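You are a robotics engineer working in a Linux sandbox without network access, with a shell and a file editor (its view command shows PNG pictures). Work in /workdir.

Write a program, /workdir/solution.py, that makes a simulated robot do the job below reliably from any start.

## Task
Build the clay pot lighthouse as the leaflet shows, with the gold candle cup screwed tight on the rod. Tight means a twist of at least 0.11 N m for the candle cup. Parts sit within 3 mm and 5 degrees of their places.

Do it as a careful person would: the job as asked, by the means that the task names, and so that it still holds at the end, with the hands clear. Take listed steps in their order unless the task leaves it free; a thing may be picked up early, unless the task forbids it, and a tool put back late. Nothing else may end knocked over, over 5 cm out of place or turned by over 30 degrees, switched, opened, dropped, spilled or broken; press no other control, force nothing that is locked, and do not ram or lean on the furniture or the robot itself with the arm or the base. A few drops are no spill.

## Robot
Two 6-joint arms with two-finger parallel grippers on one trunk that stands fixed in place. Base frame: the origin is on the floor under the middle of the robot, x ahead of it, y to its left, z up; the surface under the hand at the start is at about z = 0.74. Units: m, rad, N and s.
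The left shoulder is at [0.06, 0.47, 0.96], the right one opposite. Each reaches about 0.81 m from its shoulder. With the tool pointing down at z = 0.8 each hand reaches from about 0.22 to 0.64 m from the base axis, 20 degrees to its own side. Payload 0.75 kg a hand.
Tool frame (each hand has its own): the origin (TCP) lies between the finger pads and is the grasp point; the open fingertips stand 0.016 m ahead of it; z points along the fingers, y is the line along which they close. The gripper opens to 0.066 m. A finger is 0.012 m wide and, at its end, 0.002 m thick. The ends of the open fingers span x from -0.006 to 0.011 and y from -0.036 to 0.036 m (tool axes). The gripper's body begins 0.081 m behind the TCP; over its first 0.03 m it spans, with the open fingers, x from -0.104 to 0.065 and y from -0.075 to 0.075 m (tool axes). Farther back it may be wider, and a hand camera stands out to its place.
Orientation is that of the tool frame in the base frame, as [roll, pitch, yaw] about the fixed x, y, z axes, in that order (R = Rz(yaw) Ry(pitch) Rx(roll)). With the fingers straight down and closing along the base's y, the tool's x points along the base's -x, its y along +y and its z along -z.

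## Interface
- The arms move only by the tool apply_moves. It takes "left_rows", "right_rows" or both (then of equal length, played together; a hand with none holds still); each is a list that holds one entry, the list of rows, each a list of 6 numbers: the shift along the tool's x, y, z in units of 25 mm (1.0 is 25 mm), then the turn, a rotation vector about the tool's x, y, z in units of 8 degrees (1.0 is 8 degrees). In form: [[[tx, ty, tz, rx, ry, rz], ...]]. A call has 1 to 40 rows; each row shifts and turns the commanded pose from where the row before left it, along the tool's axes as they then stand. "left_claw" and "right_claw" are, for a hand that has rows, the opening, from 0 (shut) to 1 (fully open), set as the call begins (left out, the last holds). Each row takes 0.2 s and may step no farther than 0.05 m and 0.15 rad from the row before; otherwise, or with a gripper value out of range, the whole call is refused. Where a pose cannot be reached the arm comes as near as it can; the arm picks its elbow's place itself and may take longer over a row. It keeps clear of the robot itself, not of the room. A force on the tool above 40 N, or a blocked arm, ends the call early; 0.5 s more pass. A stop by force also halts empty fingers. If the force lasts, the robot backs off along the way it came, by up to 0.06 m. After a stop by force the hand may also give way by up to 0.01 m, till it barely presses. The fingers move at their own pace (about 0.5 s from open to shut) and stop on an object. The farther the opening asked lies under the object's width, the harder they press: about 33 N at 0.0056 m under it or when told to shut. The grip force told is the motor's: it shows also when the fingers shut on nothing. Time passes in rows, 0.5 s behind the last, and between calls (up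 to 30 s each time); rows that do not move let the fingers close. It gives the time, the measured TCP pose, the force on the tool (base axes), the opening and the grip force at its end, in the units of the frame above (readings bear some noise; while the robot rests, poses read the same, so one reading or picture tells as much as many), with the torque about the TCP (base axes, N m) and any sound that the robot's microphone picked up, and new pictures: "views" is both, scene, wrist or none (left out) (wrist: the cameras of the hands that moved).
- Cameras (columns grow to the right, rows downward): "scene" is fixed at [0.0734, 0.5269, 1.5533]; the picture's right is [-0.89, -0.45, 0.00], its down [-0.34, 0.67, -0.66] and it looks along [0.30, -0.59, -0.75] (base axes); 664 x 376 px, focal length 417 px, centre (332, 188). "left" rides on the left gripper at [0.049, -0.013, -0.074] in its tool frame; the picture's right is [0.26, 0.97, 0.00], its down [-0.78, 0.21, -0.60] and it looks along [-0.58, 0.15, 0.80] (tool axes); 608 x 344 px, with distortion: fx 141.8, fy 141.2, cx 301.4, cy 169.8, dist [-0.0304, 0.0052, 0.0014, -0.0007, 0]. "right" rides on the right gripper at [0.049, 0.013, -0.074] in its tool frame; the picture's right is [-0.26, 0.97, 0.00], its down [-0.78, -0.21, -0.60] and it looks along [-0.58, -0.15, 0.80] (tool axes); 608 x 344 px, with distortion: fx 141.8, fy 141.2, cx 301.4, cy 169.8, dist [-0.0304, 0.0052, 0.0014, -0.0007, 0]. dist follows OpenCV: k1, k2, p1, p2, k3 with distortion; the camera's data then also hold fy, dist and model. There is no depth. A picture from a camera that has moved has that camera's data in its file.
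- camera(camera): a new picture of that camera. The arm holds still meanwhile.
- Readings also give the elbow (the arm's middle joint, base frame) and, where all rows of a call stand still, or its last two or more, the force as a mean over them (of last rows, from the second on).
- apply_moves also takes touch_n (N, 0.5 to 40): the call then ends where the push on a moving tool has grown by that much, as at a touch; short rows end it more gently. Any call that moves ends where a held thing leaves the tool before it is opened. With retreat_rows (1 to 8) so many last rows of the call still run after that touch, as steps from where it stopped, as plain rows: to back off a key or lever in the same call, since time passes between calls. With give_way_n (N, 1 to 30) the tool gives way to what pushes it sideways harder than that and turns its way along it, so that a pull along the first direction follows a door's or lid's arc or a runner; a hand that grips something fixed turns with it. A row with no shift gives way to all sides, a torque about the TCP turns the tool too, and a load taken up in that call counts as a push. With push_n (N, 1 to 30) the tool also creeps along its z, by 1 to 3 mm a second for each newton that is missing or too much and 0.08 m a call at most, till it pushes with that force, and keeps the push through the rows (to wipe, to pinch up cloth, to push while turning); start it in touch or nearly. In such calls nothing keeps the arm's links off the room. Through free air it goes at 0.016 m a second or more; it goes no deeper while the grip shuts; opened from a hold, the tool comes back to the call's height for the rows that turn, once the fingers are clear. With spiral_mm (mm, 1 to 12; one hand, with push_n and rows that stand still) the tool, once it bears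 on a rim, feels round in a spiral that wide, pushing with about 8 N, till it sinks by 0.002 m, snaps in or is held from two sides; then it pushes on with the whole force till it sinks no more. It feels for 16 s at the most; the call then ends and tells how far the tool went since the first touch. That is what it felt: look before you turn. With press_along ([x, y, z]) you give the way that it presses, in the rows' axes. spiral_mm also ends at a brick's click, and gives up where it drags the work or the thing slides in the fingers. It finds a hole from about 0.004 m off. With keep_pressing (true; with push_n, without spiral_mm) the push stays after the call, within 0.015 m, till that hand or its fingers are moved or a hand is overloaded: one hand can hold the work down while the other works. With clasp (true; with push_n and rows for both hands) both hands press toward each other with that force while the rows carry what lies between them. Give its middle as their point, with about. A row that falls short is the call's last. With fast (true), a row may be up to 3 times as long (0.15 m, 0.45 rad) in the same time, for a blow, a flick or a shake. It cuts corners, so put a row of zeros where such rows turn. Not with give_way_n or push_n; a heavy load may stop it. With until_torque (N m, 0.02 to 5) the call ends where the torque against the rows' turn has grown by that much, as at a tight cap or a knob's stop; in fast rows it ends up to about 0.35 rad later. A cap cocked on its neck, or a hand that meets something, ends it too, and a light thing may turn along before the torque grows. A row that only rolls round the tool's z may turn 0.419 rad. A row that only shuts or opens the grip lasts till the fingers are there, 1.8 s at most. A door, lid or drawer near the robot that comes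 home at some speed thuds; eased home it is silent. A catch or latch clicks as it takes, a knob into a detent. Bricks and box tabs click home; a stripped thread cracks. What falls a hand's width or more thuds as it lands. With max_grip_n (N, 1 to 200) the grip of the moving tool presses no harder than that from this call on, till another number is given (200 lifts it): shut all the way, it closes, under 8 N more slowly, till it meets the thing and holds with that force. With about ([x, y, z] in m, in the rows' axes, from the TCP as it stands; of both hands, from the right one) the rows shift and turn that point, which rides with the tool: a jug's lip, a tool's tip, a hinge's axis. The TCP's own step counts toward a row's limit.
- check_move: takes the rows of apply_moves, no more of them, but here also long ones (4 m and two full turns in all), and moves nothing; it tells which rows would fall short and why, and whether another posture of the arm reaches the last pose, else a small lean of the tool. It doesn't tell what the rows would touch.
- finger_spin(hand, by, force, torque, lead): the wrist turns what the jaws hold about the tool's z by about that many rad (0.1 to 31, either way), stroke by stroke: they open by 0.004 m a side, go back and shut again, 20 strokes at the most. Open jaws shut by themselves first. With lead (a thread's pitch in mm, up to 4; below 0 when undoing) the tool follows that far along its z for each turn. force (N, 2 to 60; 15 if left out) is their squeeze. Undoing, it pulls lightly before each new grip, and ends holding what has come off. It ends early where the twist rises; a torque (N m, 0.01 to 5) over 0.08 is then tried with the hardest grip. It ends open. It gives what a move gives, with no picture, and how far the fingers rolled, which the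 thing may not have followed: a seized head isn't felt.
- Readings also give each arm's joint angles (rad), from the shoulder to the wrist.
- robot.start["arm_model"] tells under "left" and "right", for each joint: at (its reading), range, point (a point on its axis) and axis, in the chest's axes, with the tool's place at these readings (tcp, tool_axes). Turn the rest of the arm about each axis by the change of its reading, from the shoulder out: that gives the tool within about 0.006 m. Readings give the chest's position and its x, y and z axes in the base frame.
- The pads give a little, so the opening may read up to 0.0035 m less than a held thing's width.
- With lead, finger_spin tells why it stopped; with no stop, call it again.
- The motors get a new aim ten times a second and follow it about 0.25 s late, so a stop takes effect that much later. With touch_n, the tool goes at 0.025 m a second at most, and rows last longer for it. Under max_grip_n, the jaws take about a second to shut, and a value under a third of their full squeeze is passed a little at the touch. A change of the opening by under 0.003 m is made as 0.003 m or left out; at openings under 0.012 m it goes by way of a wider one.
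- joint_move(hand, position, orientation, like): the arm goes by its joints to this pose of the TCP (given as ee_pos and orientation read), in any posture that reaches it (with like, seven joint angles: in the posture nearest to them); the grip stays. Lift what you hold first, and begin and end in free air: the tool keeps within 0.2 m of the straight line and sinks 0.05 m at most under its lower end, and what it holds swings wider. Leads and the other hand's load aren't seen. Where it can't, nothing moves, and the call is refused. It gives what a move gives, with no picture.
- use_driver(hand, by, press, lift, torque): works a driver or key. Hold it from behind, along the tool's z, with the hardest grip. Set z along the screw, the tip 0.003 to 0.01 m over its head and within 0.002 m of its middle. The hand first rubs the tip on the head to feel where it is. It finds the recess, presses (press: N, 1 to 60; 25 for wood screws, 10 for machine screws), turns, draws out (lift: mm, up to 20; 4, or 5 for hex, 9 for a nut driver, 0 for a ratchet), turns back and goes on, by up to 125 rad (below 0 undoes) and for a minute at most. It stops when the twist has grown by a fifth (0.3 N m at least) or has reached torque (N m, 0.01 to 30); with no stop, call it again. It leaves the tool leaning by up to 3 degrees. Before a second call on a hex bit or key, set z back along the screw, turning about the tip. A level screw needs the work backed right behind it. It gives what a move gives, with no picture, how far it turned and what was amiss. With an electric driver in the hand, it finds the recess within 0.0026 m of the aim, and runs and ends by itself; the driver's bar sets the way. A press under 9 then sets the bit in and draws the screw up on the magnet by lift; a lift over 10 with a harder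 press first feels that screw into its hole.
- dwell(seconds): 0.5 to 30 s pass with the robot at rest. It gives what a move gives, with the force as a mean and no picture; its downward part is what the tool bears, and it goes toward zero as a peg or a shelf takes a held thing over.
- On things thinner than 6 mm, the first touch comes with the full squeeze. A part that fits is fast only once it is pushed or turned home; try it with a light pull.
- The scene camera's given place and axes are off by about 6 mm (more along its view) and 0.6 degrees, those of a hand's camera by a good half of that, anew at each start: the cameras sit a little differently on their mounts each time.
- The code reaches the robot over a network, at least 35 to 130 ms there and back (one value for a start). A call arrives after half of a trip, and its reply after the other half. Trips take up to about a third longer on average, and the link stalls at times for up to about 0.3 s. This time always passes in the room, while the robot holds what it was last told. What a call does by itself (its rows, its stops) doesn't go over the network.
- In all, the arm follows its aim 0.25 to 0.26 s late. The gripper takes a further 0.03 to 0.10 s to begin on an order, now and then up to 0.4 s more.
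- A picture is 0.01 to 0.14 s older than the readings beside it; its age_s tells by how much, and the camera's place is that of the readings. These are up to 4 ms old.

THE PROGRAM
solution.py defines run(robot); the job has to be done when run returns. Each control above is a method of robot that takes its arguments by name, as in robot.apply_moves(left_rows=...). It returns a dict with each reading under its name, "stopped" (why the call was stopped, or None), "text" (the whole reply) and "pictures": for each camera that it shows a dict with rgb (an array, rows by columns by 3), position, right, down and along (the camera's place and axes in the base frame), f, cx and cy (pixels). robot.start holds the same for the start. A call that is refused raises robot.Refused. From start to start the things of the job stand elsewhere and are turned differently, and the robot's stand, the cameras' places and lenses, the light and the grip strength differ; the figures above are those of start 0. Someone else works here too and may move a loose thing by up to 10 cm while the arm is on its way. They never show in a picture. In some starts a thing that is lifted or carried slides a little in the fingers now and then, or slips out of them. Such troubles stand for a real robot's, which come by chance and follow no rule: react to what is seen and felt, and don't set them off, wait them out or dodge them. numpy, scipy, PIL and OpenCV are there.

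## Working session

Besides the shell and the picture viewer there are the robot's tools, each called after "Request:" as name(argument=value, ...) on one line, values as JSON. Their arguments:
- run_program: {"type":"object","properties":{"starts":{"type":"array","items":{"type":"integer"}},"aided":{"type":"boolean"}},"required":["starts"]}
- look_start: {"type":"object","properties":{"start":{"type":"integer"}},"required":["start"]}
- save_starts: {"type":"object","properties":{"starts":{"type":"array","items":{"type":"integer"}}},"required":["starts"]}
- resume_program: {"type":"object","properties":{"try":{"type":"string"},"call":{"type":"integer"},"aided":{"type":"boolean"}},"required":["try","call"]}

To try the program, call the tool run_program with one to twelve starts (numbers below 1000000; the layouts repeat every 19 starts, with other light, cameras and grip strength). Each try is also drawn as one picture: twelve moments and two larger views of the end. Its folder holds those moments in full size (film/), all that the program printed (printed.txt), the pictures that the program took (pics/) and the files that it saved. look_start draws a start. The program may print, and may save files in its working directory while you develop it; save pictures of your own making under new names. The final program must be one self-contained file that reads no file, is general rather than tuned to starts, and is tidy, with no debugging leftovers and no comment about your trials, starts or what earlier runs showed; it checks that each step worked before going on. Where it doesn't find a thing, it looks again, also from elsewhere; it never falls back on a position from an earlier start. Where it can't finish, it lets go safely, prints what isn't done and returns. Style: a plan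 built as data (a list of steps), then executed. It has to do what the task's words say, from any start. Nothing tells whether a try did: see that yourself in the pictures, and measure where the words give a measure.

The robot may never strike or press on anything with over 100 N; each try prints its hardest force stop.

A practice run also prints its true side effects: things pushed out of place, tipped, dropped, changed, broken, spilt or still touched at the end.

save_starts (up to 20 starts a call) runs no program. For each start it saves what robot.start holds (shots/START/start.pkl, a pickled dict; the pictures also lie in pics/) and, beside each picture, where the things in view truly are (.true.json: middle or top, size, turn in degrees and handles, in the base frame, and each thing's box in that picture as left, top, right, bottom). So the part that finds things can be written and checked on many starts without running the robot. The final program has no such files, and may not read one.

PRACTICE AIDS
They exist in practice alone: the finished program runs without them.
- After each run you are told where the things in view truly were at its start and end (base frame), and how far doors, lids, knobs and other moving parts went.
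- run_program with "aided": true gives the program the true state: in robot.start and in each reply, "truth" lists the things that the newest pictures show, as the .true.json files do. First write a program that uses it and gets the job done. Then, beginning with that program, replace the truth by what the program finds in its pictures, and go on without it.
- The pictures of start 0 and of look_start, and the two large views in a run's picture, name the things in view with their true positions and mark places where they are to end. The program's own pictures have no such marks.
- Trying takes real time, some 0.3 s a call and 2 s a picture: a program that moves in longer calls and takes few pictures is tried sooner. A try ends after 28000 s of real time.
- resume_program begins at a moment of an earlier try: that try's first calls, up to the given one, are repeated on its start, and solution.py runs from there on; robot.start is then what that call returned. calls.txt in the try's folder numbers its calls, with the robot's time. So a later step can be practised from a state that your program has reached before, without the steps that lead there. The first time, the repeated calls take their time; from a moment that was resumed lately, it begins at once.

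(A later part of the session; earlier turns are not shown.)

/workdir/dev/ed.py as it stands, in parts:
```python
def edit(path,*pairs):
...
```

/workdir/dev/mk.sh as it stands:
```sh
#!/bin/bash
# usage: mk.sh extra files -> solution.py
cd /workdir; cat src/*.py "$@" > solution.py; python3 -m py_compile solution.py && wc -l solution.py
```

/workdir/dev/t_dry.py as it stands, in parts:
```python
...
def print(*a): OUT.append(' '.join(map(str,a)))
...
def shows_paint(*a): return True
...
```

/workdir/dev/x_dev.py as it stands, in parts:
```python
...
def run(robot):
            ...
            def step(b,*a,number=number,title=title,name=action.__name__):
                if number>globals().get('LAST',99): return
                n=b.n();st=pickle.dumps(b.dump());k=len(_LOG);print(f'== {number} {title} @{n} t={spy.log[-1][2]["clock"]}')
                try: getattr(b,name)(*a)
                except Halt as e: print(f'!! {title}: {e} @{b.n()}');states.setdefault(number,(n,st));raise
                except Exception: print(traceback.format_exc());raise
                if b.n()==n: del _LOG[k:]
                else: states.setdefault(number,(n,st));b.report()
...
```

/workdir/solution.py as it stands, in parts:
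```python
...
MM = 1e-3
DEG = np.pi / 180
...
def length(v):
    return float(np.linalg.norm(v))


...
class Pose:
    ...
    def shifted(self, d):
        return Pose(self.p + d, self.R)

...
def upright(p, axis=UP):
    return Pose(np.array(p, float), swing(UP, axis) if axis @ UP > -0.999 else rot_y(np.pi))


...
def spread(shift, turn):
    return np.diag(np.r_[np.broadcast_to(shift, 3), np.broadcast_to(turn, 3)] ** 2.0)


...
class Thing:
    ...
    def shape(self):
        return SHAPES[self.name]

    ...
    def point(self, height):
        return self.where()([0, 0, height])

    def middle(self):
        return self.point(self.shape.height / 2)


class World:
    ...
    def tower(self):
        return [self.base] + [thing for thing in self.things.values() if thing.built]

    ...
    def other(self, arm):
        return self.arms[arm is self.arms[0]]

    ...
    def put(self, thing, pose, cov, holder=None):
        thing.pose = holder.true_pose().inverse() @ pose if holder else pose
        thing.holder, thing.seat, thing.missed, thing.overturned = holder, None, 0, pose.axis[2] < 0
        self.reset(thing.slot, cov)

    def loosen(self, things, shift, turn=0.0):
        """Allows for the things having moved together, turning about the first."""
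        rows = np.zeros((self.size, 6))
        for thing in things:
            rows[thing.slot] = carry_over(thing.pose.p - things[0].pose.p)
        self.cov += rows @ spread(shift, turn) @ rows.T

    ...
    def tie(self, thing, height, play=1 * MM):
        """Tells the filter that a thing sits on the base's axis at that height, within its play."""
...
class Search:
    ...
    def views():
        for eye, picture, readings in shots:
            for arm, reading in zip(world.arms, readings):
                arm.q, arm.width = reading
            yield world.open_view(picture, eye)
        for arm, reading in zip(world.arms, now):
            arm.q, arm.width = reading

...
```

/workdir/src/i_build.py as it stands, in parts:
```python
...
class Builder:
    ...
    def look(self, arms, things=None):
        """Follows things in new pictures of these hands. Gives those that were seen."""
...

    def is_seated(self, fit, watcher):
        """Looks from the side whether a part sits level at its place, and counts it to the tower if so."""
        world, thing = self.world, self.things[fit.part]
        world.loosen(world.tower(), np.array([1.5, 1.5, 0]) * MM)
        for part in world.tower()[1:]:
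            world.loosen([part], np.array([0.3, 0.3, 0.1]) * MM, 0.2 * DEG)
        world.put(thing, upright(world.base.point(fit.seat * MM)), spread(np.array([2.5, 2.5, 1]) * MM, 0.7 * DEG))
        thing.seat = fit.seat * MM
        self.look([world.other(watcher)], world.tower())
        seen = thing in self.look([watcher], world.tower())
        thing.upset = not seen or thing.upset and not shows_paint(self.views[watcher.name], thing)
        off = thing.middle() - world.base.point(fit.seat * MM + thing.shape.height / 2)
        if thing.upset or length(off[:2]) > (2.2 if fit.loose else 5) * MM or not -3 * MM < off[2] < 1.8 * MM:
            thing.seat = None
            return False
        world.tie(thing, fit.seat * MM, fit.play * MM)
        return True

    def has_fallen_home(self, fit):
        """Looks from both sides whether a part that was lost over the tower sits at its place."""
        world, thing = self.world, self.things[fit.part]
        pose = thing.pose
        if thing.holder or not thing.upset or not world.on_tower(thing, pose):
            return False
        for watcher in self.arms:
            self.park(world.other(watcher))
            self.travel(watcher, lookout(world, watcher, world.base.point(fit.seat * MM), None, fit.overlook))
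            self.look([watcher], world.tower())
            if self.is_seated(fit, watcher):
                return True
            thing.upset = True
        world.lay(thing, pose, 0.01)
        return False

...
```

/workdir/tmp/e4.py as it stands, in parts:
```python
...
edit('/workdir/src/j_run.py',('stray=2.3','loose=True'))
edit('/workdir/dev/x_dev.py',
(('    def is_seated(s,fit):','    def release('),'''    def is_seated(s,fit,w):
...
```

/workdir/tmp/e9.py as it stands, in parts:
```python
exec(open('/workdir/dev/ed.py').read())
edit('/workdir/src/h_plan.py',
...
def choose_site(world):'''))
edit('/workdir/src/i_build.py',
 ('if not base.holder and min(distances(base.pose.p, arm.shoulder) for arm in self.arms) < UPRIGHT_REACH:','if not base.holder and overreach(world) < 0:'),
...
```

View /workdir/tmp/a.png

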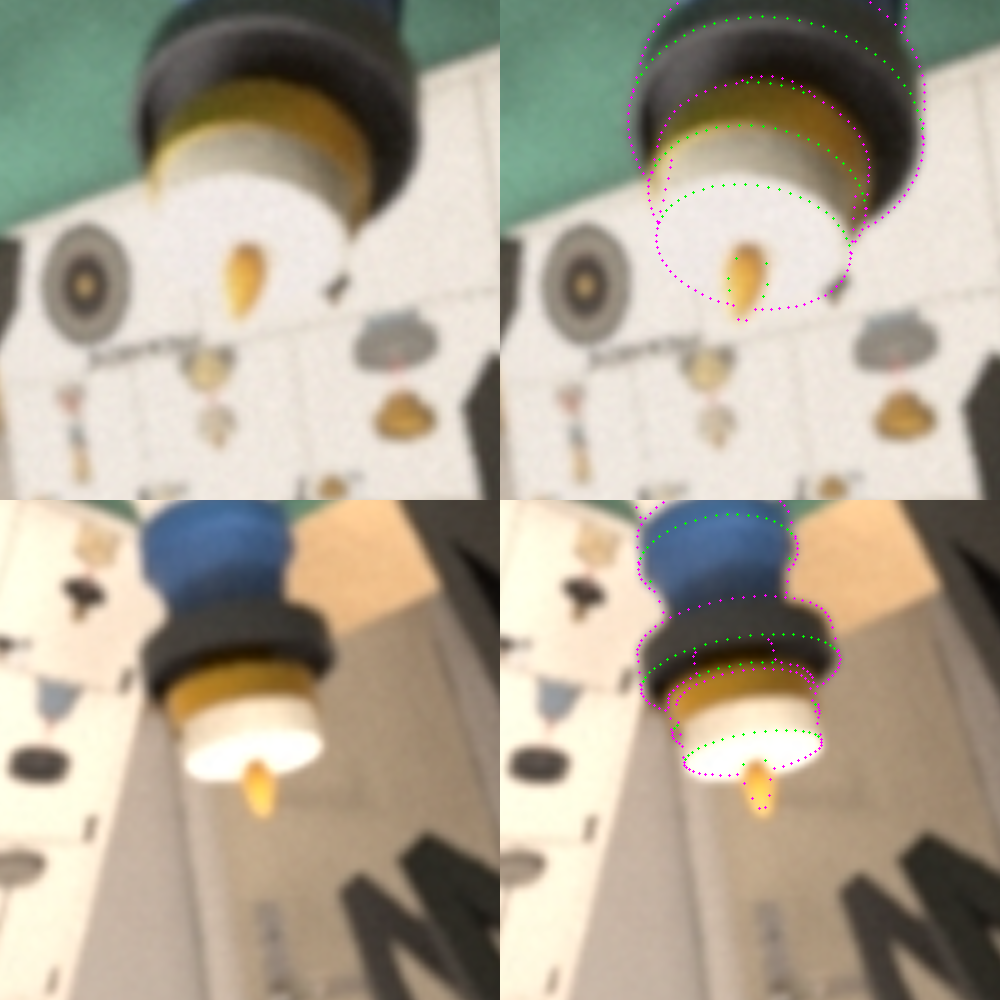

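```bash
cd /workdir && cat dev/x_drop.py; printf 'ATTEMPTS=6\nDROPS="saucer roof".split()\n' > tmp/opt.py; dev/mk.sh dev/x_common.py tmp/opt.py dev/x_dev.py dev/x_drop.py; rm -rf tmp/src_v12; cp -r src tmp/src_v12
```

```text
# ======== practice only: let each part go once on its way
_travel=DevBuilder.travel
def _drop_travel(s,arm,goal,**k):
    held=s.world.held(arm);s.dropped=getattr(s,'dropped',set())
    if held and held[0].name in DROPS and held[0].name not in s.dropped and sys._getframe(1).f_code.co_name=='mount':
        t=held[0];s.dropped.add(t.name);rng=np.random.default_rng(int(abs(t.pose.p[0])*1e8))
        route=Room(s.world,arm).route(goal)
        if route is not None:
            path=[q for a,b in zip(route,route[1:]) for q in joint_line(a,b,0.07)];n=rng.integers(1,len(path)+1)
            s.driver.follow(arm,path[:n]);z=t.point(0)
            try: s.driver.follow(arm,path[n:n+3] or [arm.q],claw=arm.width+0.008)
            except Halt: pass
            s.driver.pictures(s.arms);s.driver.claw(arm,0)
            T=s.driver.robot.T.get(t.name,{})
            print(f'!! drop {t.name} from {z} at {n}/{len(path)} base {s.world.base.pose.p[:2]} -> {T.get("centre")} tilt {T.get("tilt")}')
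            raise Halt('the held thing left the tool')
    return _travel(s,arm,goal,**k)
DevBuilder.travel=_drop_travel
2513 solution.py
```

Request:
run_program(starts=[61,231,240,241,242,243,244,245], aided=true)

```text
start 61: the program ran to its end; ended at 879 s after 649 calls; force stops 0; side effects: none; picture: runs/041_start61/film.png
truly, at the start (base frame, m): lighthouse base middle [0.372, -0.097, 0.83], turned -46.0 degrees; large red pot middle [0.304, 0.204, 0.774], turned 5.0 degrees; medium white pot middle [0.291, -0.304, 0.773], turned 3.0 degrees; small blue pot middle [0.5, 0.093, 0.769], turned -88.0 degrees; gallery saucer middle [0.426, -0.31, 0.755], turned -19.0 degrees; battery candle middle [0.526, -0.323, 0.765], turned 109.0 degrees; lantern tube middle [0.406, 0.068, 0.779], turned 26.0 degrees; lighthouse roof middle [0.365, -0.469, 0.761], turned 71.0 degrees; candle cup middle [0.502, -0.01, 0.76], turned 153.0 degrees; lighthouse project board middle [0.473, -0.066, 0.744], turned -87.0 degrees; lighthouse leaflet middle [0.647, -0.058, 0.882], turned -87.0 degrees; teal t-shirt middle [0.428, -0.639, 0.772], its own corners (two of the hem, then the upper outer ends) [[0.403, -0.666, 0.741], [0.413, -0.607, 0.741], [0.398, -0.548, 0.741], [0.472, -0.683, 0.741]], the middle of its top edge [0.443, -0.615, 0.801], 19% lying open
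truly, at the end (base frame, m): lighthouse base middle [0.377, -0.123, 0.83], turned -86.0 degrees; large red pot middle [0.376, -0.123, 0.797], turned -161.0 degrees; medium white pot middle [0.375, -0.123, 0.841], turned -18.0 degrees; small blue pot middle [0.376, -0.123, 0.877], turned -118.0 degrees; gallery saucer middle [0.376, -0.124, 0.903], turned -30.0 degrees; lantern tube middle [0.377, -0.123, 0.931], turned 16.0 degrees; lighthouse roof middle [0.376, -0.124, 0.976], turned 120.0 degrees; teal t-shirt middle [0.428, -0.639, 0.772], its own corners (two of the hem, then the upper outer ends) [[0.403, -0.666, 0.741], [0.413, -0.607, 0.741], [0.398, -0.548, 0.741], [0.472, -0.683, 0.741]], the middle of its top edge [0.443, -0.615, 0.801], 19% lying open; lighthouse project board middle [0.473, -0.066, 0.744], turned -87.0 degrees
Traceback (most recent call last):
  File "solution.py", line 2484, in step
    try: getattr(b,name)(*a)
         ~~~~~~~~~~~~~~~^^^^
  File "solution.py", line 2085, in mount
    self.travel(arm, postures[1])
    ~~~~~~~~~~~^^^^^^^^^^^^^^^^^^
  File "solution.py", line 2502, in _drop_travel
    route=Room(s.world,arm).route(goal)
TypeError: Room.route() missing 1 required positional argument: 'margin'

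Traceback (most recent call last):
  File "solution.py", line 2484, in step
    try: getattr(b,name)(*a)
         ~~~~~~~~~~~~~~~^^^^
  File "solution.py", line 2085, in mount
    self.travel(arm, postures[1])
    ~~~~~~~~~~~^^^^^^^^^^^^^^^^^^
  File "solution.py", line 2502, in _drop_travel
    route=Room(s.world,arm).route(goal)
TypeError: Room.route() missing 1 required positional argument: 'margin'

The lighthouse is built.

start 231: the program ran to its end; ended at 1099 s after 782 calls; force stops 0; side effects: none; picture: runs/041_start231/film.png
truly, at the start (base frame, m): lighthouse base middle [0.406, 0.086, 0.83], turned 62.0 degrees; large red pot middle [0.552, 0.217, 0.777], turned -101.0 degrees; medium white pot middle [0.485, -0.147, 0.773], turned 141.0 degrees; small blue pot middle [0.411, 0.227, 0.769], turned -82.0 degrees; gallery saucer middle [0.552, -0.246, 0.755], turned 7.0 degrees; battery candle middle [0.344, -0.291, 0.761], turned -112.0 degrees; lantern tube middle [0.57, 0.13, 0.779], turned 167.0 degrees; lighthouse roof middle [0.422, -0.05, 0.77], turned 109.0 degrees; candle cup middle [0.403, 0.294, 0.751], turned 85.0 degrees; lighthouse project board middle [0.538, -0.014, 0.744], turned -89.0 degrees; lighthouse leaflet middle [0.712, -0.013, 0.882], turned -89.0 degrees
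truly, at the end (base frame, m): lighthouse base middle [0.401, 0.093, 0.83], turned 51.0 degrees; large red pot middle [0.4, 0.093, 0.797], turned -167.0 degrees; medium white pot middle [0.401, 0.093, 0.841], turned -160.0 degrees; small blue pot middle [0.4, 0.093, 0.877], turned -110.0 degrees; gallery saucer middle [0.401, 0.093, 0.903], turned 80.0 degrees; lantern tube middle [0.402, 0.093, 0.931], turned 146.0 degrees; lighthouse roof middle [0.402, 0.093, 0.976], turned 101.0 degrees; teal t-shirt middle [0.478, -0.539, 0.772], its own corners (two of the hem, then the upper outer ends) [[0.453, -0.566, 0.741], [0.463, -0.507, 0.741], [0.448, -0.448, 0.741], [0.522, -0.583, 0.741]], the middle of its top edge [0.493, -0.515, 0.801], 19% lying open
!! put on the red pot: stopped in row 6 (left hand): the held thing left the tool; the commanded pose is now the measured one @46
!! put on the saucer: stopped in row 7 (right hand): the held thing left the tool; the commanded pose is now the measured one @239
Traceback (most recent call last):
  File "solution.py", line 2484, in step
    try: getattr(b,name)(*a)
         ~~~~~~~~~~~~~~~^^^^
  File "solution.py", line 2085, in mount
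    self.travel(arm, postures[1])
    ~~~~~~~~~~~^^^^^^^^^^^^^^^^^^
  File "solution.py", line 2502, in _drop_travel
    route=Room(s.world,arm).route(goal)
TypeError: Room.route() missing 1 required positional argument: 'margin'

!! put on the saucer: stopped in row 4 (right hand): the held thing left the tool; the commanded pose is now the measured one @268
Traceback (most recent call last):
  File "solution.py", line 2484, in step
    try: getattr(b,name)(*a)
         ~~~~~~~~~~~~~~~^^^^
  File "solution.py", line 2085, in mount
    self.travel(arm, postures[1])
    ~~~~~~~~~~~^^^^^^^^^^^^^^^^^^
  File "solution.py", line 2502, in _drop_travel
    route=Room(s.world,arm).route(goal)
TypeError: Room.route() missing 1 required positional argument: 'margin'

The lighthouse is built.

start 240: the program ran to its end; ended at 1075 s after 755 calls; force stops 0; side effects: none; picture: runs/041_start240/film.png
truly, at the start (base frame, m): lighthouse base middle [0.451, -0.085, 0.83], turned -95.0 degrees; large red pot middle [0.566, 0.15, 0.775], turned 102.0 degrees; medium white pot middle [0.371, -0.258, 0.773], turned -88.0 degrees; small blue pot middle [0.355, 0.232, 0.76], turned -141.0 degrees; gallery saucer middle [0.529, -0.38, 0.755], turned 29.0 degrees; battery candle middle [0.363, -0.368, 0.765], turned -165.0 degrees; lantern tube middle [0.47, 0.214, 0.77], turned 46.0 degrees; lighthouse roof middle [0.538, -0.282, 0.77], turned 23.0 degrees; candle cup middle [0.337, 0.096, 0.76], turned 21.0 degrees; lighthouse project board middle [0.527, -0.124, 0.744], turned -88.0 degrees; lighthouse leaflet middle [0.701, -0.119, 0.882], turned -88.0 degrees; teal t-shirt middle [0.478, -0.639, 0.772], its own corners (two of the hem, then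 the upper outer ends) [[0.453, -0.666, 0.741], [0.463, -0.607, 0.741], [0.448, -0.548, 0.741], [0.522, -0.683, 0.741]], the middle of its top edge [0.493, -0.615, 0.801], 19% lying open
truly, at the end (base frame, m): lighthouse base middle [0.45, -0.089, 0.83], turned -107.0 degrees; large red pot middle [0.449, -0.09, 0.797], turned 16.0 degrees; medium white pot middle [0.45, -0.089, 0.841], turned -91.0 degrees; small blue pot middle [0.45, -0.089, 0.877], turned -76.0 degrees; gallery saucer middle [0.449, -0.09, 0.903], turned 80.0 degrees; lantern tube middle [0.45, -0.089, 0.931], turned -6.0 degrees; lighthouse roof middle [0.45, -0.09, 0.976], turned 47.0 degrees; teal t-shirt middle [0.478, -0.639, 0.772], its own corners (two of the hem, then the upper outer ends) [[0.453, -0.666, 0.741], [0.463, -0.607, 0.741], [0.448, -0.548, 0.741], [0.522, -0.683, 0.741]], the middle of its top edge [0.493, -0.615, 0.801], 19% lying open; lighthouse project board middle [0.527, -0.124, 0.744], turned -88.0 degrees
Traceback (most recent call last):
  File "solution.py", line 2484, in step
    try: getattr(b,name)(*a)
         ~~~~~~~~~~~~~~~^^^^
  File "solution.py", line 2085, in mount
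    self.travel(arm, postures[1])
    ~~~~~~~~~~~^^^^^^^^^^^^^^^^^^
  File "solution.py", line 2502, in _drop_travel
    route=Room(s.world,arm).route(goal)
TypeError: Room.route() missing 1 required positional argument: 'margin'

Traceback (most recent call last):
  File "solution.py", line 2484, in step
    try: getattr(b,name)(*a)
         ~~~~~~~~~~~~~~~^^^^
  File "solution.py", line 2085, in mount
    self.travel(arm, postures[1])
    ~~~~~~~~~~~^^^^^^^^^^^^^^^^^^
  File "solution.py", line 2502, in _drop_travel
    route=Room(s.world,arm).route(goal)
TypeError: Room.route() missing 1 required positional argument: 'margin'

The lighthouse is built.

start 241: the program ran to its end; ended at 930 s after 663 calls; force stops 0; side effects: none; picture: runs/041_start241/film.png
truly, at the start (base frame, m): lighthouse base middle [0.446, 0.025, 0.83], turned -94.0 degrees; large red pot middle [0.475, 0.277, 0.777], turned 10.0 degrees; medium white pot middle [0.328, -0.1, 0.773], turned -118.0 degrees; small blue pot middle [0.375, 0.155, 0.769], turned -94.0 degrees; gallery saucer middle [0.474, -0.253, 0.752], turned 17.0 degrees; battery candle middle [0.31, -0.198, 0.765], turned 155.0 degrees; lantern tube middle [0.466, 0.159, 0.779], turned 88.0 degrees; lighthouse roof middle [0.506, -0.105, 0.77], turned -94.0 degrees; candle cup middle [0.568, 0.184, 0.76], turned -7.0 degrees; lighthouse project board middle [0.525, 0.019, 0.744], turned -94.0 degrees; lighthouse leaflet middle [0.699, 0.006, 0.882], turned -94.0 degrees; teal t-shirt middle [0.478, -0.539, 0.772], its own corners (two of the hem, then the upper outer ends) [[0.453, -0.566, 0.741], [0.463, -0.507, 0.741], [0.448, -0.448, 0.741], [0.522, -0.583, 0.741]], the middle of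 its top edge [0.493, -0.515, 0.801], 19% lying open
truly, at the end (base frame, m): lighthouse base middle [0.345, 0.06, 0.83], turned -125.0 degrees; large red pot middle [0.345, 0.059, 0.797], turned -23.0 degrees; medium white pot middle [0.346, 0.06, 0.841], turned 177.0 degrees; small blue pot middle [0.346, 0.059, 0.877], turned -126.0 degrees; gallery saucer middle [0.347, 0.06, 0.903], turned 118.0 degrees; lantern tube middle [0.346, 0.06, 0.931], turned 70.0 degrees; lighthouse roof middle [0.346, 0.059, 0.976], turned -73.0 degrees; teal t-shirt middle [0.478, -0.539, 0.772], its own corners (two of the hem, then the upper outer ends) [[0.453, -0.566, 0.741], [0.463, -0.507, 0.741], [0.448, -0.448, 0.741], [0.522, -0.583, 0.741]], the middle of its top edge [0.493, -0.515, 0.801], 19% lying open
Traceback (most recent call last):
  File "solution.py", line 2484, in step
    try: getattr(b,name)(*a)
         ~~~~~~~~~~~~~~~^^^^
  File "solution.py", line 2085, in mount
    self.travel(arm, postures[1])
    ~~~~~~~~~~~^^^^^^^^^^^^^^^^^^
  File "solution.py", line 2502, in _drop_travel
    route=Room(s.world,arm).route(goal)
TypeError: Room.route() missing 1 required positional argument: 'margin'

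Traceback (most recent call last):
  File "solution.py", line 2484, in step
    try: getattr(b,name)(*a)
         ~~~~~~~~~~~~~~~^^^^
  File "solution.py", line 2085, in mount
    self.travel(arm, postures[1])
    ~~~~~~~~~~~^^^^^^^^^^^^^^^^^^
  File "solution.py", line 2502, in _drop_travel
    route=Room(s.world,arm).route(goal)
TypeError: Room.route() missing 1 required positional argument: 'margin'

The lighthouse is built.

start 242: the program ran to its end; ended at 1105 s after 771 calls; force stops 0; side effects: none; picture: runs/041_start242/film.png
truly, at the start (base frame, m): lighthouse base middle [0.48, -0.008, 0.83], turned -90.0 degrees; large red pot middle [0.574, -0.129, 0.777], turned 101.0 degrees; medium white pot middle [0.444, -0.138, 0.773], turned 130.0 degrees; small blue pot middle [0.456, 0.308, 0.76], turned 42.0 degrees; gallery saucer middle [0.532, -0.361, 0.746], turned -128.0 degrees; battery candle middle [0.442, -0.233, 0.765], turned -90.0 degrees; lantern tube middle [0.515, 0.123, 0.779], turned 149.0 degrees; lighthouse roof middle [0.356, -0.32, 0.761], turned 120.0 degrees; candle cup middle [0.303, 0.267, 0.751], turned -6.0 degrees; lighthouse project board middle [0.56, -0.008, 0.744], turned -90.0 degrees
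truly, at the end (base frame, m): lighthouse base middle [0.368, 0.073, 0.83], turned -81.0 degrees; large red pot middle [0.367, 0.073, 0.797], turned 124.0 degrees; medium white pot middle [0.367, 0.073, 0.841], turned -170.0 degrees; small blue pot middle [0.367, 0.073, 0.877], turned 5.0 degrees; gallery saucer middle [0.368, 0.075, 0.903], turned -18.0 degrees; lantern tube middle [0.368, 0.074, 0.931], turned 136.0 degrees; lighthouse roof middle [0.368, 0.074, 0.976], turned -37.0 degrees; teal t-shirt middle [0.528, -0.538, 0.772], its own corners (two of the hem, then the upper outer ends) [[0.503, -0.566, 0.741], [0.514, -0.507, 0.741], [0.498, -0.448, 0.741], [0.573, -0.583, 0.741]], the middle of its top edge [0.543, -0.515, 0.801], 19% lying open
Traceback (most recent call last):
  File "solution.py", line 2484, in step
    try: getattr(b,name)(*a)
         ~~~~~~~~~~~~~~~^^^^
  File "solution.py", line 2085, in mount
    self.travel(arm, postures[1])
    ~~~~~~~~~~~^^^^^^^^^^^^^^^^^^
  File "solution.py", line 2502, in _drop_travel
    route=Room(s.world,arm).route(goal)
TypeError: Room.route() missing 1 required positional argument: 'margin'

!! put the candle in the cup: the candle does not sit at its place @579
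Traceback (most recent call last):
  File "solution.py", line 2484, in step
    try: getattr(b,name)(*a)
         ~~~~~~~~~~~~~~~^^^^
  File "solution.py", line 2085, in mount
    self.travel(arm, postures[1])
    ~~~~~~~~~~~^^^^^^^^^^^^^^^^^^
  File "solution.py", line 2502, in _drop_travel
    route=Room(s.world,arm).route(goal)
TypeError: Room.route() missing 1 required positional argument: 'margin'

The lighthouse is built.

start 243: the program ran to its end; ended at 1008 s after 737 calls; force stops 0; side effects: none; picture: runs/041_start243/film.png
truly, at the start (base frame, m): lighthouse base middle [0.487, -0.128, 0.83], turned -89.0 degrees; large red pot middle [0.491, 0.119, 0.777], turned -89.0 degrees; medium white pot middle [0.47, -0.261, 0.773], turned -19.0 degrees; small blue pot middle [0.358, -0.035, 0.769], turned -174.0 degrees; gallery saucer middle [0.589, -0.355, 0.755], turned 30.0 degrees; battery candle middle [0.431, -0.399, 0.763], turned 103.0 degrees; lantern tube middle [0.386, 0.048, 0.779], turned 156.0 degrees; lighthouse roof middle [0.595, -0.255, 0.77], turned 14.0 degrees; candle cup middle [0.41, 0.143, 0.756], turned -21.0 degrees; lighthouse project board middle [0.567, -0.127, 0.744], turned -89.0 degrees; lighthouse leaflet middle [0.74, -0.124, 0.882], turned -89.0 degrees
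truly, at the end (base frame, m): lighthouse base middle [0.453, -0.13, 0.83], turned -107.0 degrees; large red pot middle [0.452, -0.13, 0.797], turned -171.0 degrees; medium white pot middle [0.453, -0.13, 0.841], turned -24.0 degrees; small blue pot middle [0.453, -0.131, 0.877], turned 151.0 degrees; gallery saucer middle [0.453, -0.131, 0.903], turned 47.0 degrees; lantern tube middle [0.453, -0.13, 0.931], turned 125.0 degrees; lighthouse roof middle [0.453, -0.13, 0.976], turned 33.0 degrees; teal t-shirt middle [0.528, -0.639, 0.772], its own corners (two of the hem, then the upper outer ends) [[0.503, -0.666, 0.741], [0.513, -0.607, 0.741], [0.498, -0.548, 0.741], [0.572, -0.683, 0.741]], the middle of its top edge [0.543, -0.615, 0.801], 19% lying open; lighthouse project board middle [0.567, -0.127, 0.744], turned -89.0 degrees
Traceback (most recent call last):
  File "solution.py", line 2484, in step
    try: getattr(b,name)(*a)
         ~~~~~~~~~~~~~~~^^^^
  File "solution.py", line 2085, in mount
    self.travel(arm, postures[1])
    ~~~~~~~~~~~^^^^^^^^^^^^^^^^^^
  File "solution.py", line 2502, in _drop_travel
    route=Room(s.world,arm).route(goal)
TypeError: Room.route() missing 1 required positional argument: 'margin'

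Traceback (most recent call last):
  File "solution.py", line 2484, in step
    try: getattr(b,name)(*a)
         ~~~~~~~~~~~~~~~^^^^
  File "solution.py", line 2085, in mount
    self.travel(arm, postures[1])
    ~~~~~~~~~~~^^^^^^^^^^^^^^^^^^
  File "solution.py", line 2502, in _drop_travel
    route=Room(s.world,arm).route(goal)
TypeError: Room.route() missing 1 required positional argument: 'margin'

The lighthouse is built.

start 244: the program ran to its end; ended at 915 s after 680 calls; force stops 0; side effects: none; picture: runs/041_start244/film.png
truly, at the start (base frame, m): lighthouse base middle [0.36, 0.099, 0.83], turned -117.0 degrees; large red pot middle [0.506, 0.433, 0.768], turned 152.0 degrees; medium white pot middle [0.428, -0.258, 0.764], turned 128.0 degrees; small blue pot middle [0.457, 0.309, 0.769], turned 104.0 degrees; gallery saucer middle [0.521, -0.237, 0.746], turned -86.0 degrees; battery candle middle [0.443, -0.031, 0.765], turned -89.0 degrees; lantern tube middle [0.361, 0.266, 0.779], turned 49.0 degrees; lighthouse roof middle [0.476, -0.113, 0.77], turned 81.0 degrees; candle cup middle [0.485, 0.112, 0.76], turned -166.0 degrees; lighthouse project board middle [0.51, 0.092, 0.744], turned -90.0 degrees; lighthouse leaflet middle [0.684, 0.092, 0.882], turned -90.0 degrees; teal t-shirt middle [0.478, -0.439, 0.772], its own corners (two of the hem, then the upper outer ends) [[0.453, -0.466, 0.741], [0.463, -0.407, 0.741], [0.448, -0.348, 0.741], [0.522, -0.483, 0.741]], the middle of its top edge [0.493, -0.415, 0.801], 19% lying open
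truly, at the end (base frame, m): lighthouse base middle [0.356, 0.115, 0.83], turned -143.0 degrees; large red pot middle [0.355, 0.114, 0.797], turned 79.0 degrees; medium white pot middle [0.356, 0.116, 0.841], turned -156.0 degrees; small blue pot middle [0.356, 0.114, 0.877], turned 33.0 degrees; gallery saucer middle [0.356, 0.115, 0.903], turned -21.0 degrees; lantern tube middle [0.356, 0.116, 0.931], turned 31.0 degrees; lighthouse roof middle [0.356, 0.116, 0.976], turned 152.0 degrees; teal t-shirt middle [0.478, -0.439, 0.772], its own corners (two of the hem, then the upper outer ends) [[0.453, -0.466, 0.741], [0.463, -0.407, 0.741], [0.448, -0.348, 0.741], [0.522, -0.483, 0.741]], the middle of its top edge [0.493, -0.415, 0.801], 19% lying open; lighthouse project board middle [0.51, 0.092, 0.744], turned -90.0 degrees
truly, parts that move: door lever turns from 0 (shut) to 40 (open) degrees: -0 at the start, -0 to -0 on the way, -0 at the end
Traceback (most recent call last):
  File "solution.py", line 2484, in step
    try: getattr(b,name)(*a)
         ~~~~~~~~~~~~~~~^^^^
  File "solution.py", line 2085, in mount
    self.travel(arm, postures[1])
    ~~~~~~~~~~~^^^^^^^^^^^^^^^^^^
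  File "solution.py", line 2502, in _drop_travel
    route=Room(s.world,arm).route(goal)
TypeError: Room.route() missing 1 required positional argument: 'margin'

Traceback (most recent call last):
  File "solution.py", line 2484, in step
    try: getattr(b,name)(*a)
         ~~~~~~~~~~~~~~~^^^^
  File "solution.py", line 2085, in mount
    self.travel(arm, postures[1])
    ~~~~~~~~~~~^^^^^^^^^^^^^^^^^^
  File "solution.py", line 2502, in _drop_travel
    route=Room(s.world,arm).route(goal)
TypeError: Room.route() missing 1 required positional argument: 'margin'

The lighthouse is built.

start 245: the program ran to its end; ended at 987 s after 724 calls; force stops 0; side effects: none; picture: runs/041_start245/film.png
truly, at the start (base frame, m): lighthouse base middle [0.48, 0.042, 0.83], turned -90.0 degrees; large red pot middle [0.527, 0.388, 0.768], turned -87.0 degrees; medium white pot middle [0.524, -0.183, 0.773], turned 66.0 degrees; small blue pot middle [0.42, 0.159, 0.769], turned -69.0 degrees; gallery saucer middle [0.544, -0.279, 0.746], turned -169.0 degrees; battery candle middle [0.355, 0.079, 0.765], turned 18.0 degrees; lantern tube middle [0.374, 0.256, 0.779], turned -68.0 degrees; lighthouse roof middle [0.515, -0.088, 0.77], turned 57.0 degrees; candle cup middle [0.407, 0.35, 0.751], turned -29.0 degrees; lighthouse project board middle [0.56, 0.042, 0.744], turned -90.0 degrees
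truly, at the end (base frame, m): lighthouse base middle [0.348, -0.061, 0.83], turned -119.0 degrees; large red pot middle [0.348, -0.061, 0.797], turned 160.0 degrees; medium white pot middle [0.348, -0.061, 0.841], turned 71.0 degrees; small blue pot middle [0.347, -0.061, 0.877], turned -54.0 degrees; gallery saucer middle [0.348, -0.06, 0.903], turned -150.0 degrees; lantern tube middle [0.347, -0.06, 0.931], turned -25.0 degrees; lighthouse roof middle [0.347, -0.061, 0.976], turned 72.0 degrees; teal t-shirt middle [0.528, -0.489, 0.772], its own corners (two of the hem, then the upper outer ends) [[0.503, -0.516, 0.741], [0.513, -0.457, 0.741], [0.498, -0.398, 0.741], [0.572, -0.533, 0.741]], the middle of its top edge [0.543, -0.465, 0.801], 19% lying open
Traceback (most recent call last):
  File "solution.py", line 2484, in step
    try: getattr(b,name)(*a)
         ~~~~~~~~~~~~~~~^^^^
  File "solution.py", line 2085, in mount
    self.travel(arm, postures[1])
    ~~~~~~~~~~~^^^^^^^^^^^^^^^^^^
  File "solution.py", line 2502, in _drop_travel
    route=Room(s.world,arm).route(goal)
TypeError: Room.route() missing 1 required positional argument: 'margin'

Traceback (most recent call last):
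  File "solution.py", line 2484, in step
    try: getattr(b,name)(*a)
         ~~~~~~~~~~~~~~~^^^^
  File "solution.py", line 2085, in mount
    self.travel(arm, postures[1])
    ~~~~~~~~~~~^^^^^^^^^^^^^^^^^^
  File "solution.py", line 2502, in _drop_travel
    route=Room(s.world,arm).route(goal)
TypeError: Room.route() missing 1 required positional argument: 'margin'

The lighthouse is built.
```

```bash
cd /workdir && sed -i 's/route=Room(s.world,arm).route(goal)/route=Room(s.world,arm).route(goal,0.018)/' dev/x_drop.py && awk '/== 8 put the candle/{c++} c==1' runs/041_start242/dev.txt | tail -22 | cut -c1-220; grep -ah "seated" runs/041*/dev.txt | cut -c1-120 | sort -k3,3 | awk '{print}' | grep "candle\|roof\|tube"
```

```text
      candle vs base est [72.5 -306.1 6.5] true [75.0 -305.0 6.0] tilt 0.4/0 inhand [5.6 -0.2 27.1] [-18.9 0.1 -54.1] w 0.0363
   look 553 watch l:sau+0.82 l:cup+0.88 l:tub+1.00 l:blu+1.00 l:whi+1.00 l:can+0.88 l:red+1.00 l:bas+0.92
      candle vs base est [1.1 1.2 140.9] true [0.0 1.0 141.0] tilt 0.8/0 inhand [5.3 -0.3 27.7] [-18.5 -0.3 -54.2] w 0.0363
   look 554 check_hold r:can+1.00 r:sau+0.93 r:cup+0.77 r:whi+0.96 r:red+0.84 r:tub+0.96 r:bas+0.97 r:blu+1.00 l:sau+0.84 l:cup+0.86 l:tub+1.00 l:blu+0.96 l:can+0.85 l:whi+1.00 l:red+1.00 l:bas+0.94
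      candle vs base est [1.0 1.6 140.7] true [0.0 1.0 141.0] tilt 0.9/0 inhand [5.3 -0.2 27.4] [-19.6 -0.7 -53.8] w 0.0363
   look 556 check_hold r:can+0.99 r:sau+0.95 r:cup+0.79 r:red+0.85 r:whi+0.96 r:bas+0.95 r:blu+1.00 l:sau+0.90 l:cup+0.90 l:blu+1.00 l:can+0.88 l:whi+1.00 l:red+1.00 l:bas+0.97
      candle vs base est [1.0 0.4 131.1] true [1.0 0.0 131.0] tilt 0.4/1 inhand [5.4 -0.1 27.3] [-20.1 -0.7 -53.7] w 0.0363
   look 559 check_hold r:can+0.99 r:sau+0.98 r:whi+0.98 r:cup-0.71 r:red+0.84 r:bas+0.96 r:blu+1.00 l:blu+1.00 l:sau+0.82 l:cup+0.88 l:whi+1.00 l:red+1.00 l:can+0.66 l:bas+0.94
      candle vs base est [0.3 1.3 117.5] true [0.0 1.0 118.0] tilt 1.5/1 inhand [5.7 -0.1 27.2] [-21.3 -0.8 -53.2] w 0.0363
    trim 3x [0.6 1.5 0.0] -> [-0.1 -0.3 -0.4]
   look 563 check_hold r:can+0.99 r:sau+0.97 r:cup-0.78 r:whi+0.92 r:red+0.88 r:bas+0.94 r:blu+1.00 l:blu+1.00 l:sau+0.86 l:cup+0.94 l:can+0.85 l:whi+1.00 l:red+1.00 l:bas+0.90
      candle vs base est [0.9 2.3 118.0] true [0.0 2.0 118.0] tilt 0.9/1 inhand [5.6 -0.0 27.1] [-20.9 -1.1 -53.3] w 0.0363
   dip True moved [0.6 -1.0 -10.5] left -0.1 @568
   look 569 check_hold r:can+0.94 r:sau+0.96 r:whi+0.94 r:red+0.86 r:cup-0.76 r:bas+0.90 r:blu+0.98 l:blu+0.98 l:sau+0.87 l:whi+1.00 l:red+1.00 l:bas+0.95 l:cup+0.83 l:can+0.88
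      candle vs base est [1.3 1.2 107.5] true [0.0 1.0 108.0] tilt 3.2/7 inhand [4.7 0.0 27.3] [-16.4 -1.1 -54.9] w 0.0361
   dip False moved [0.3 0.2 -1.6] left 2.3 @574
   release candle foot 171.2 true [0.916, 0.958] @574
   look 578 is_seated r:sau+0.85 r:bas+0.89 r:cup-0.83+0.92 r:can+0.86 r:whi-0.87+0.90 r:red+0.88 r:blu+1.00
   look 579 is_seated l:blu+0.98 l:sau+0.92 l:can-0.56+0.85 l:whi-0.35+0.96 l:red+1.00 l:bas+0.90 l:cup+0.75
  seated False candle [-4.7 -4.4 0.9] tilt 1.8 upset False [-1.0 1.0 104.0] 0
!! put the candle in the cup: the candle does not sit at its place @579
Could not put the candle in the cup: the candle does not sit at its place
  seated False candle [-4.7 -4.4 0.9] tilt 1.8 upset False [-1.0 1.0 104.0] 0
  seated True candle [-0.1 0.8 0.7] tilt 0.4 upset False [0.0 1.0 104.0] 0
  seated True candle [-0.3 -0.3 0.0] tilt 0.6 upset False [-1.0 0.0 104.0] 0
  seated True candle [-0.3 -0.3 0.1] tilt 0.3 upset False [-1.0 0.0 104.0] 0
  seated True candle [-0.7 0.2 0.3] tilt 1.0 upset False [0.0 0.0 104.0] 0
  seated True candle [-1.2 -1.0 1.6] tilt 0.4 upset False [-1.0 0.0 104.0] 0
  seated True candle [-1.3 -0.8 0.1] tilt 0.8 upset False [0.0 0.0 104.0] 0
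  seated True candle [0.1 -0.0 -1.1] tilt 1.2 upset False [0.0 0.0 104.0] 0
  seated True candle [0.5 1.1 1.1] tilt 0.7 upset False [0.0 0.0 104.0] 0
  seated True roof [-0.2 0.2 -1.1] tilt 1.4 upset False [0.0 1.0 146.0] 0
  seated True roof [-0.2 1.2 0.8] tilt 0.1 upset False [-1.0 -1.0 146.0] 0
  seated True roof [-0.4 0.8 -0.9] tilt 2.1 upset False [0.0 0.0 146.0] 0
  seated True roof [-0.5 -1.4 0.6] tilt 0.8 upset False [1.0 -1.0 146.0] 0
  seated True roof [-1.1 0.0 -1.2] tilt 1.8 upset False [0.0 1.0 146.0] 0
  seated True roof [0.1 -0.2 -0.8] tilt 1.7 upset False [-1.0 0.0 146.0] 0
  seated True roof [0.5 -0.6 -1.0] tilt 1.9 upset False [1.0 0.0 146.0] 0
  seated True roof [1.0 -0.5 -0.4] tilt 1.4 upset False [0.0 -1.0 146.0] 0
  seated True tube [-0.0 -0.5 0.2] tilt 1.1 upset False [-1.0 0.0 101.0] 0
  seated True tube [-0.0 0.6 0.9] tilt 0.2 upset False [0.0 0.0 101.0] 0
  seated True tube [-0.3 -1.2 0.1] tilt 0.5 upset False [0.0 0.0 101.0] 0
  seated True tube [-0.6 -0.2 0.2] tilt 0.4 upset False [1.0 1.0 101.0] 0
  seated True tube [-0.6 -0.3 0.9] tilt 0.5 upset False [0.0 0.0 101.0] 0
  seated True tube [-0.8 0.3 0.6] tilt 0.5 upset False [-1.0 0.0 101.0] 0
  seated True tube [-0.9 -0.3 0.6] tilt 0.3 upset False [0.0 0.0 101.0] 0
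  seated True tube [0.2 -0.3 0.8] tilt 0.6 upset False [0.0 0.0 101.0] 0
```

```bash
cd /workdir && cat > tmp/e10.py <<'EOF'
exec(open('/workdir/dev/ed.py').read())
edit('/workdir/src/i_build.py',
 (('    def is_seated(self','    def has_fallen_home'),'''    def offset(self, fit, watcher):
        """How far a part that has been let go is from its place, by new pictures of both hands."""
        world, thing = self.world, self.things[fit.part]
        world.loosen(world.tower(), np.array([1.5, 1.5, 0]) * MM)
        for part in world.tower()[1:]:
            world.loosen([part], np.array([0.3, 0.3, 0.1]) * MM, 0.2 * DEG)
        world.put(thing, upright(world.base.point(fit.seat * MM)), spread(np.array([2.5, 2.5, 1]) * MM, 0.7 * DEG))
        thing.seat = fit.seat * MM
        self.look([world.other(watcher)], world.tower())
        seen = thing in self.look([watcher], world.tower())
        thing.upset = not seen or thing.upset and not shows_paint(self.views[watcher.name], thing)
        thing.seat = None
        return thing.middle() - world.base.point(fit.seat * MM + thing.shape.height / 2)

    def is_seated(self, fit, watcher):
        """Looks from the side whether a part sits level at its place, and counts it to the tower if so.
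        A wide miss is measured again, as it may come from the whole tower having shifted."""
        thing, off = self.things[fit.part], self.offset(fit, watcher)
        if length(off[:2]) > 5 * MM:
            off = self.offset(fit, watcher)
        if thing.upset or length(off[:2]) > (2.2 if fit.loose else 5) * MM or not -3 * MM < off[2] < 1.8 * MM:
            return False
        self.world.tie(thing, fit.seat * MM, fit.play * MM)
        return True

'''))
edit('/workdir/dev/x_dev.py',("except Exception: print(traceback.format_exc());raise","except Exception: print(traceback.format_exc()[-260:].replace('\\n',' | ').join(['Trace ','']));raise"))
EOF
python3 tmp/e10.py; OMP_NUM_THREADS=1 python3 dev/t_dry.py 0 100 1 2 | cut -c1-300; dev/mk.sh dev/x_common.py tmp/opt.py dev/x_dev.py dev/x_drop.py; grep -n "route(" solution.py
```

```text
1 layout 1 OK 11 picks 6s [] []
2 layout 2 OK 9 picks 6s [] []
layouts 19 cases 2 failed 0
2520 solution.py
1472:    def route(self, goal, margin):
1860:            route = room.route(q, margin)
2509:        route=Room(s.world,arm).route(goal,0.018)
```

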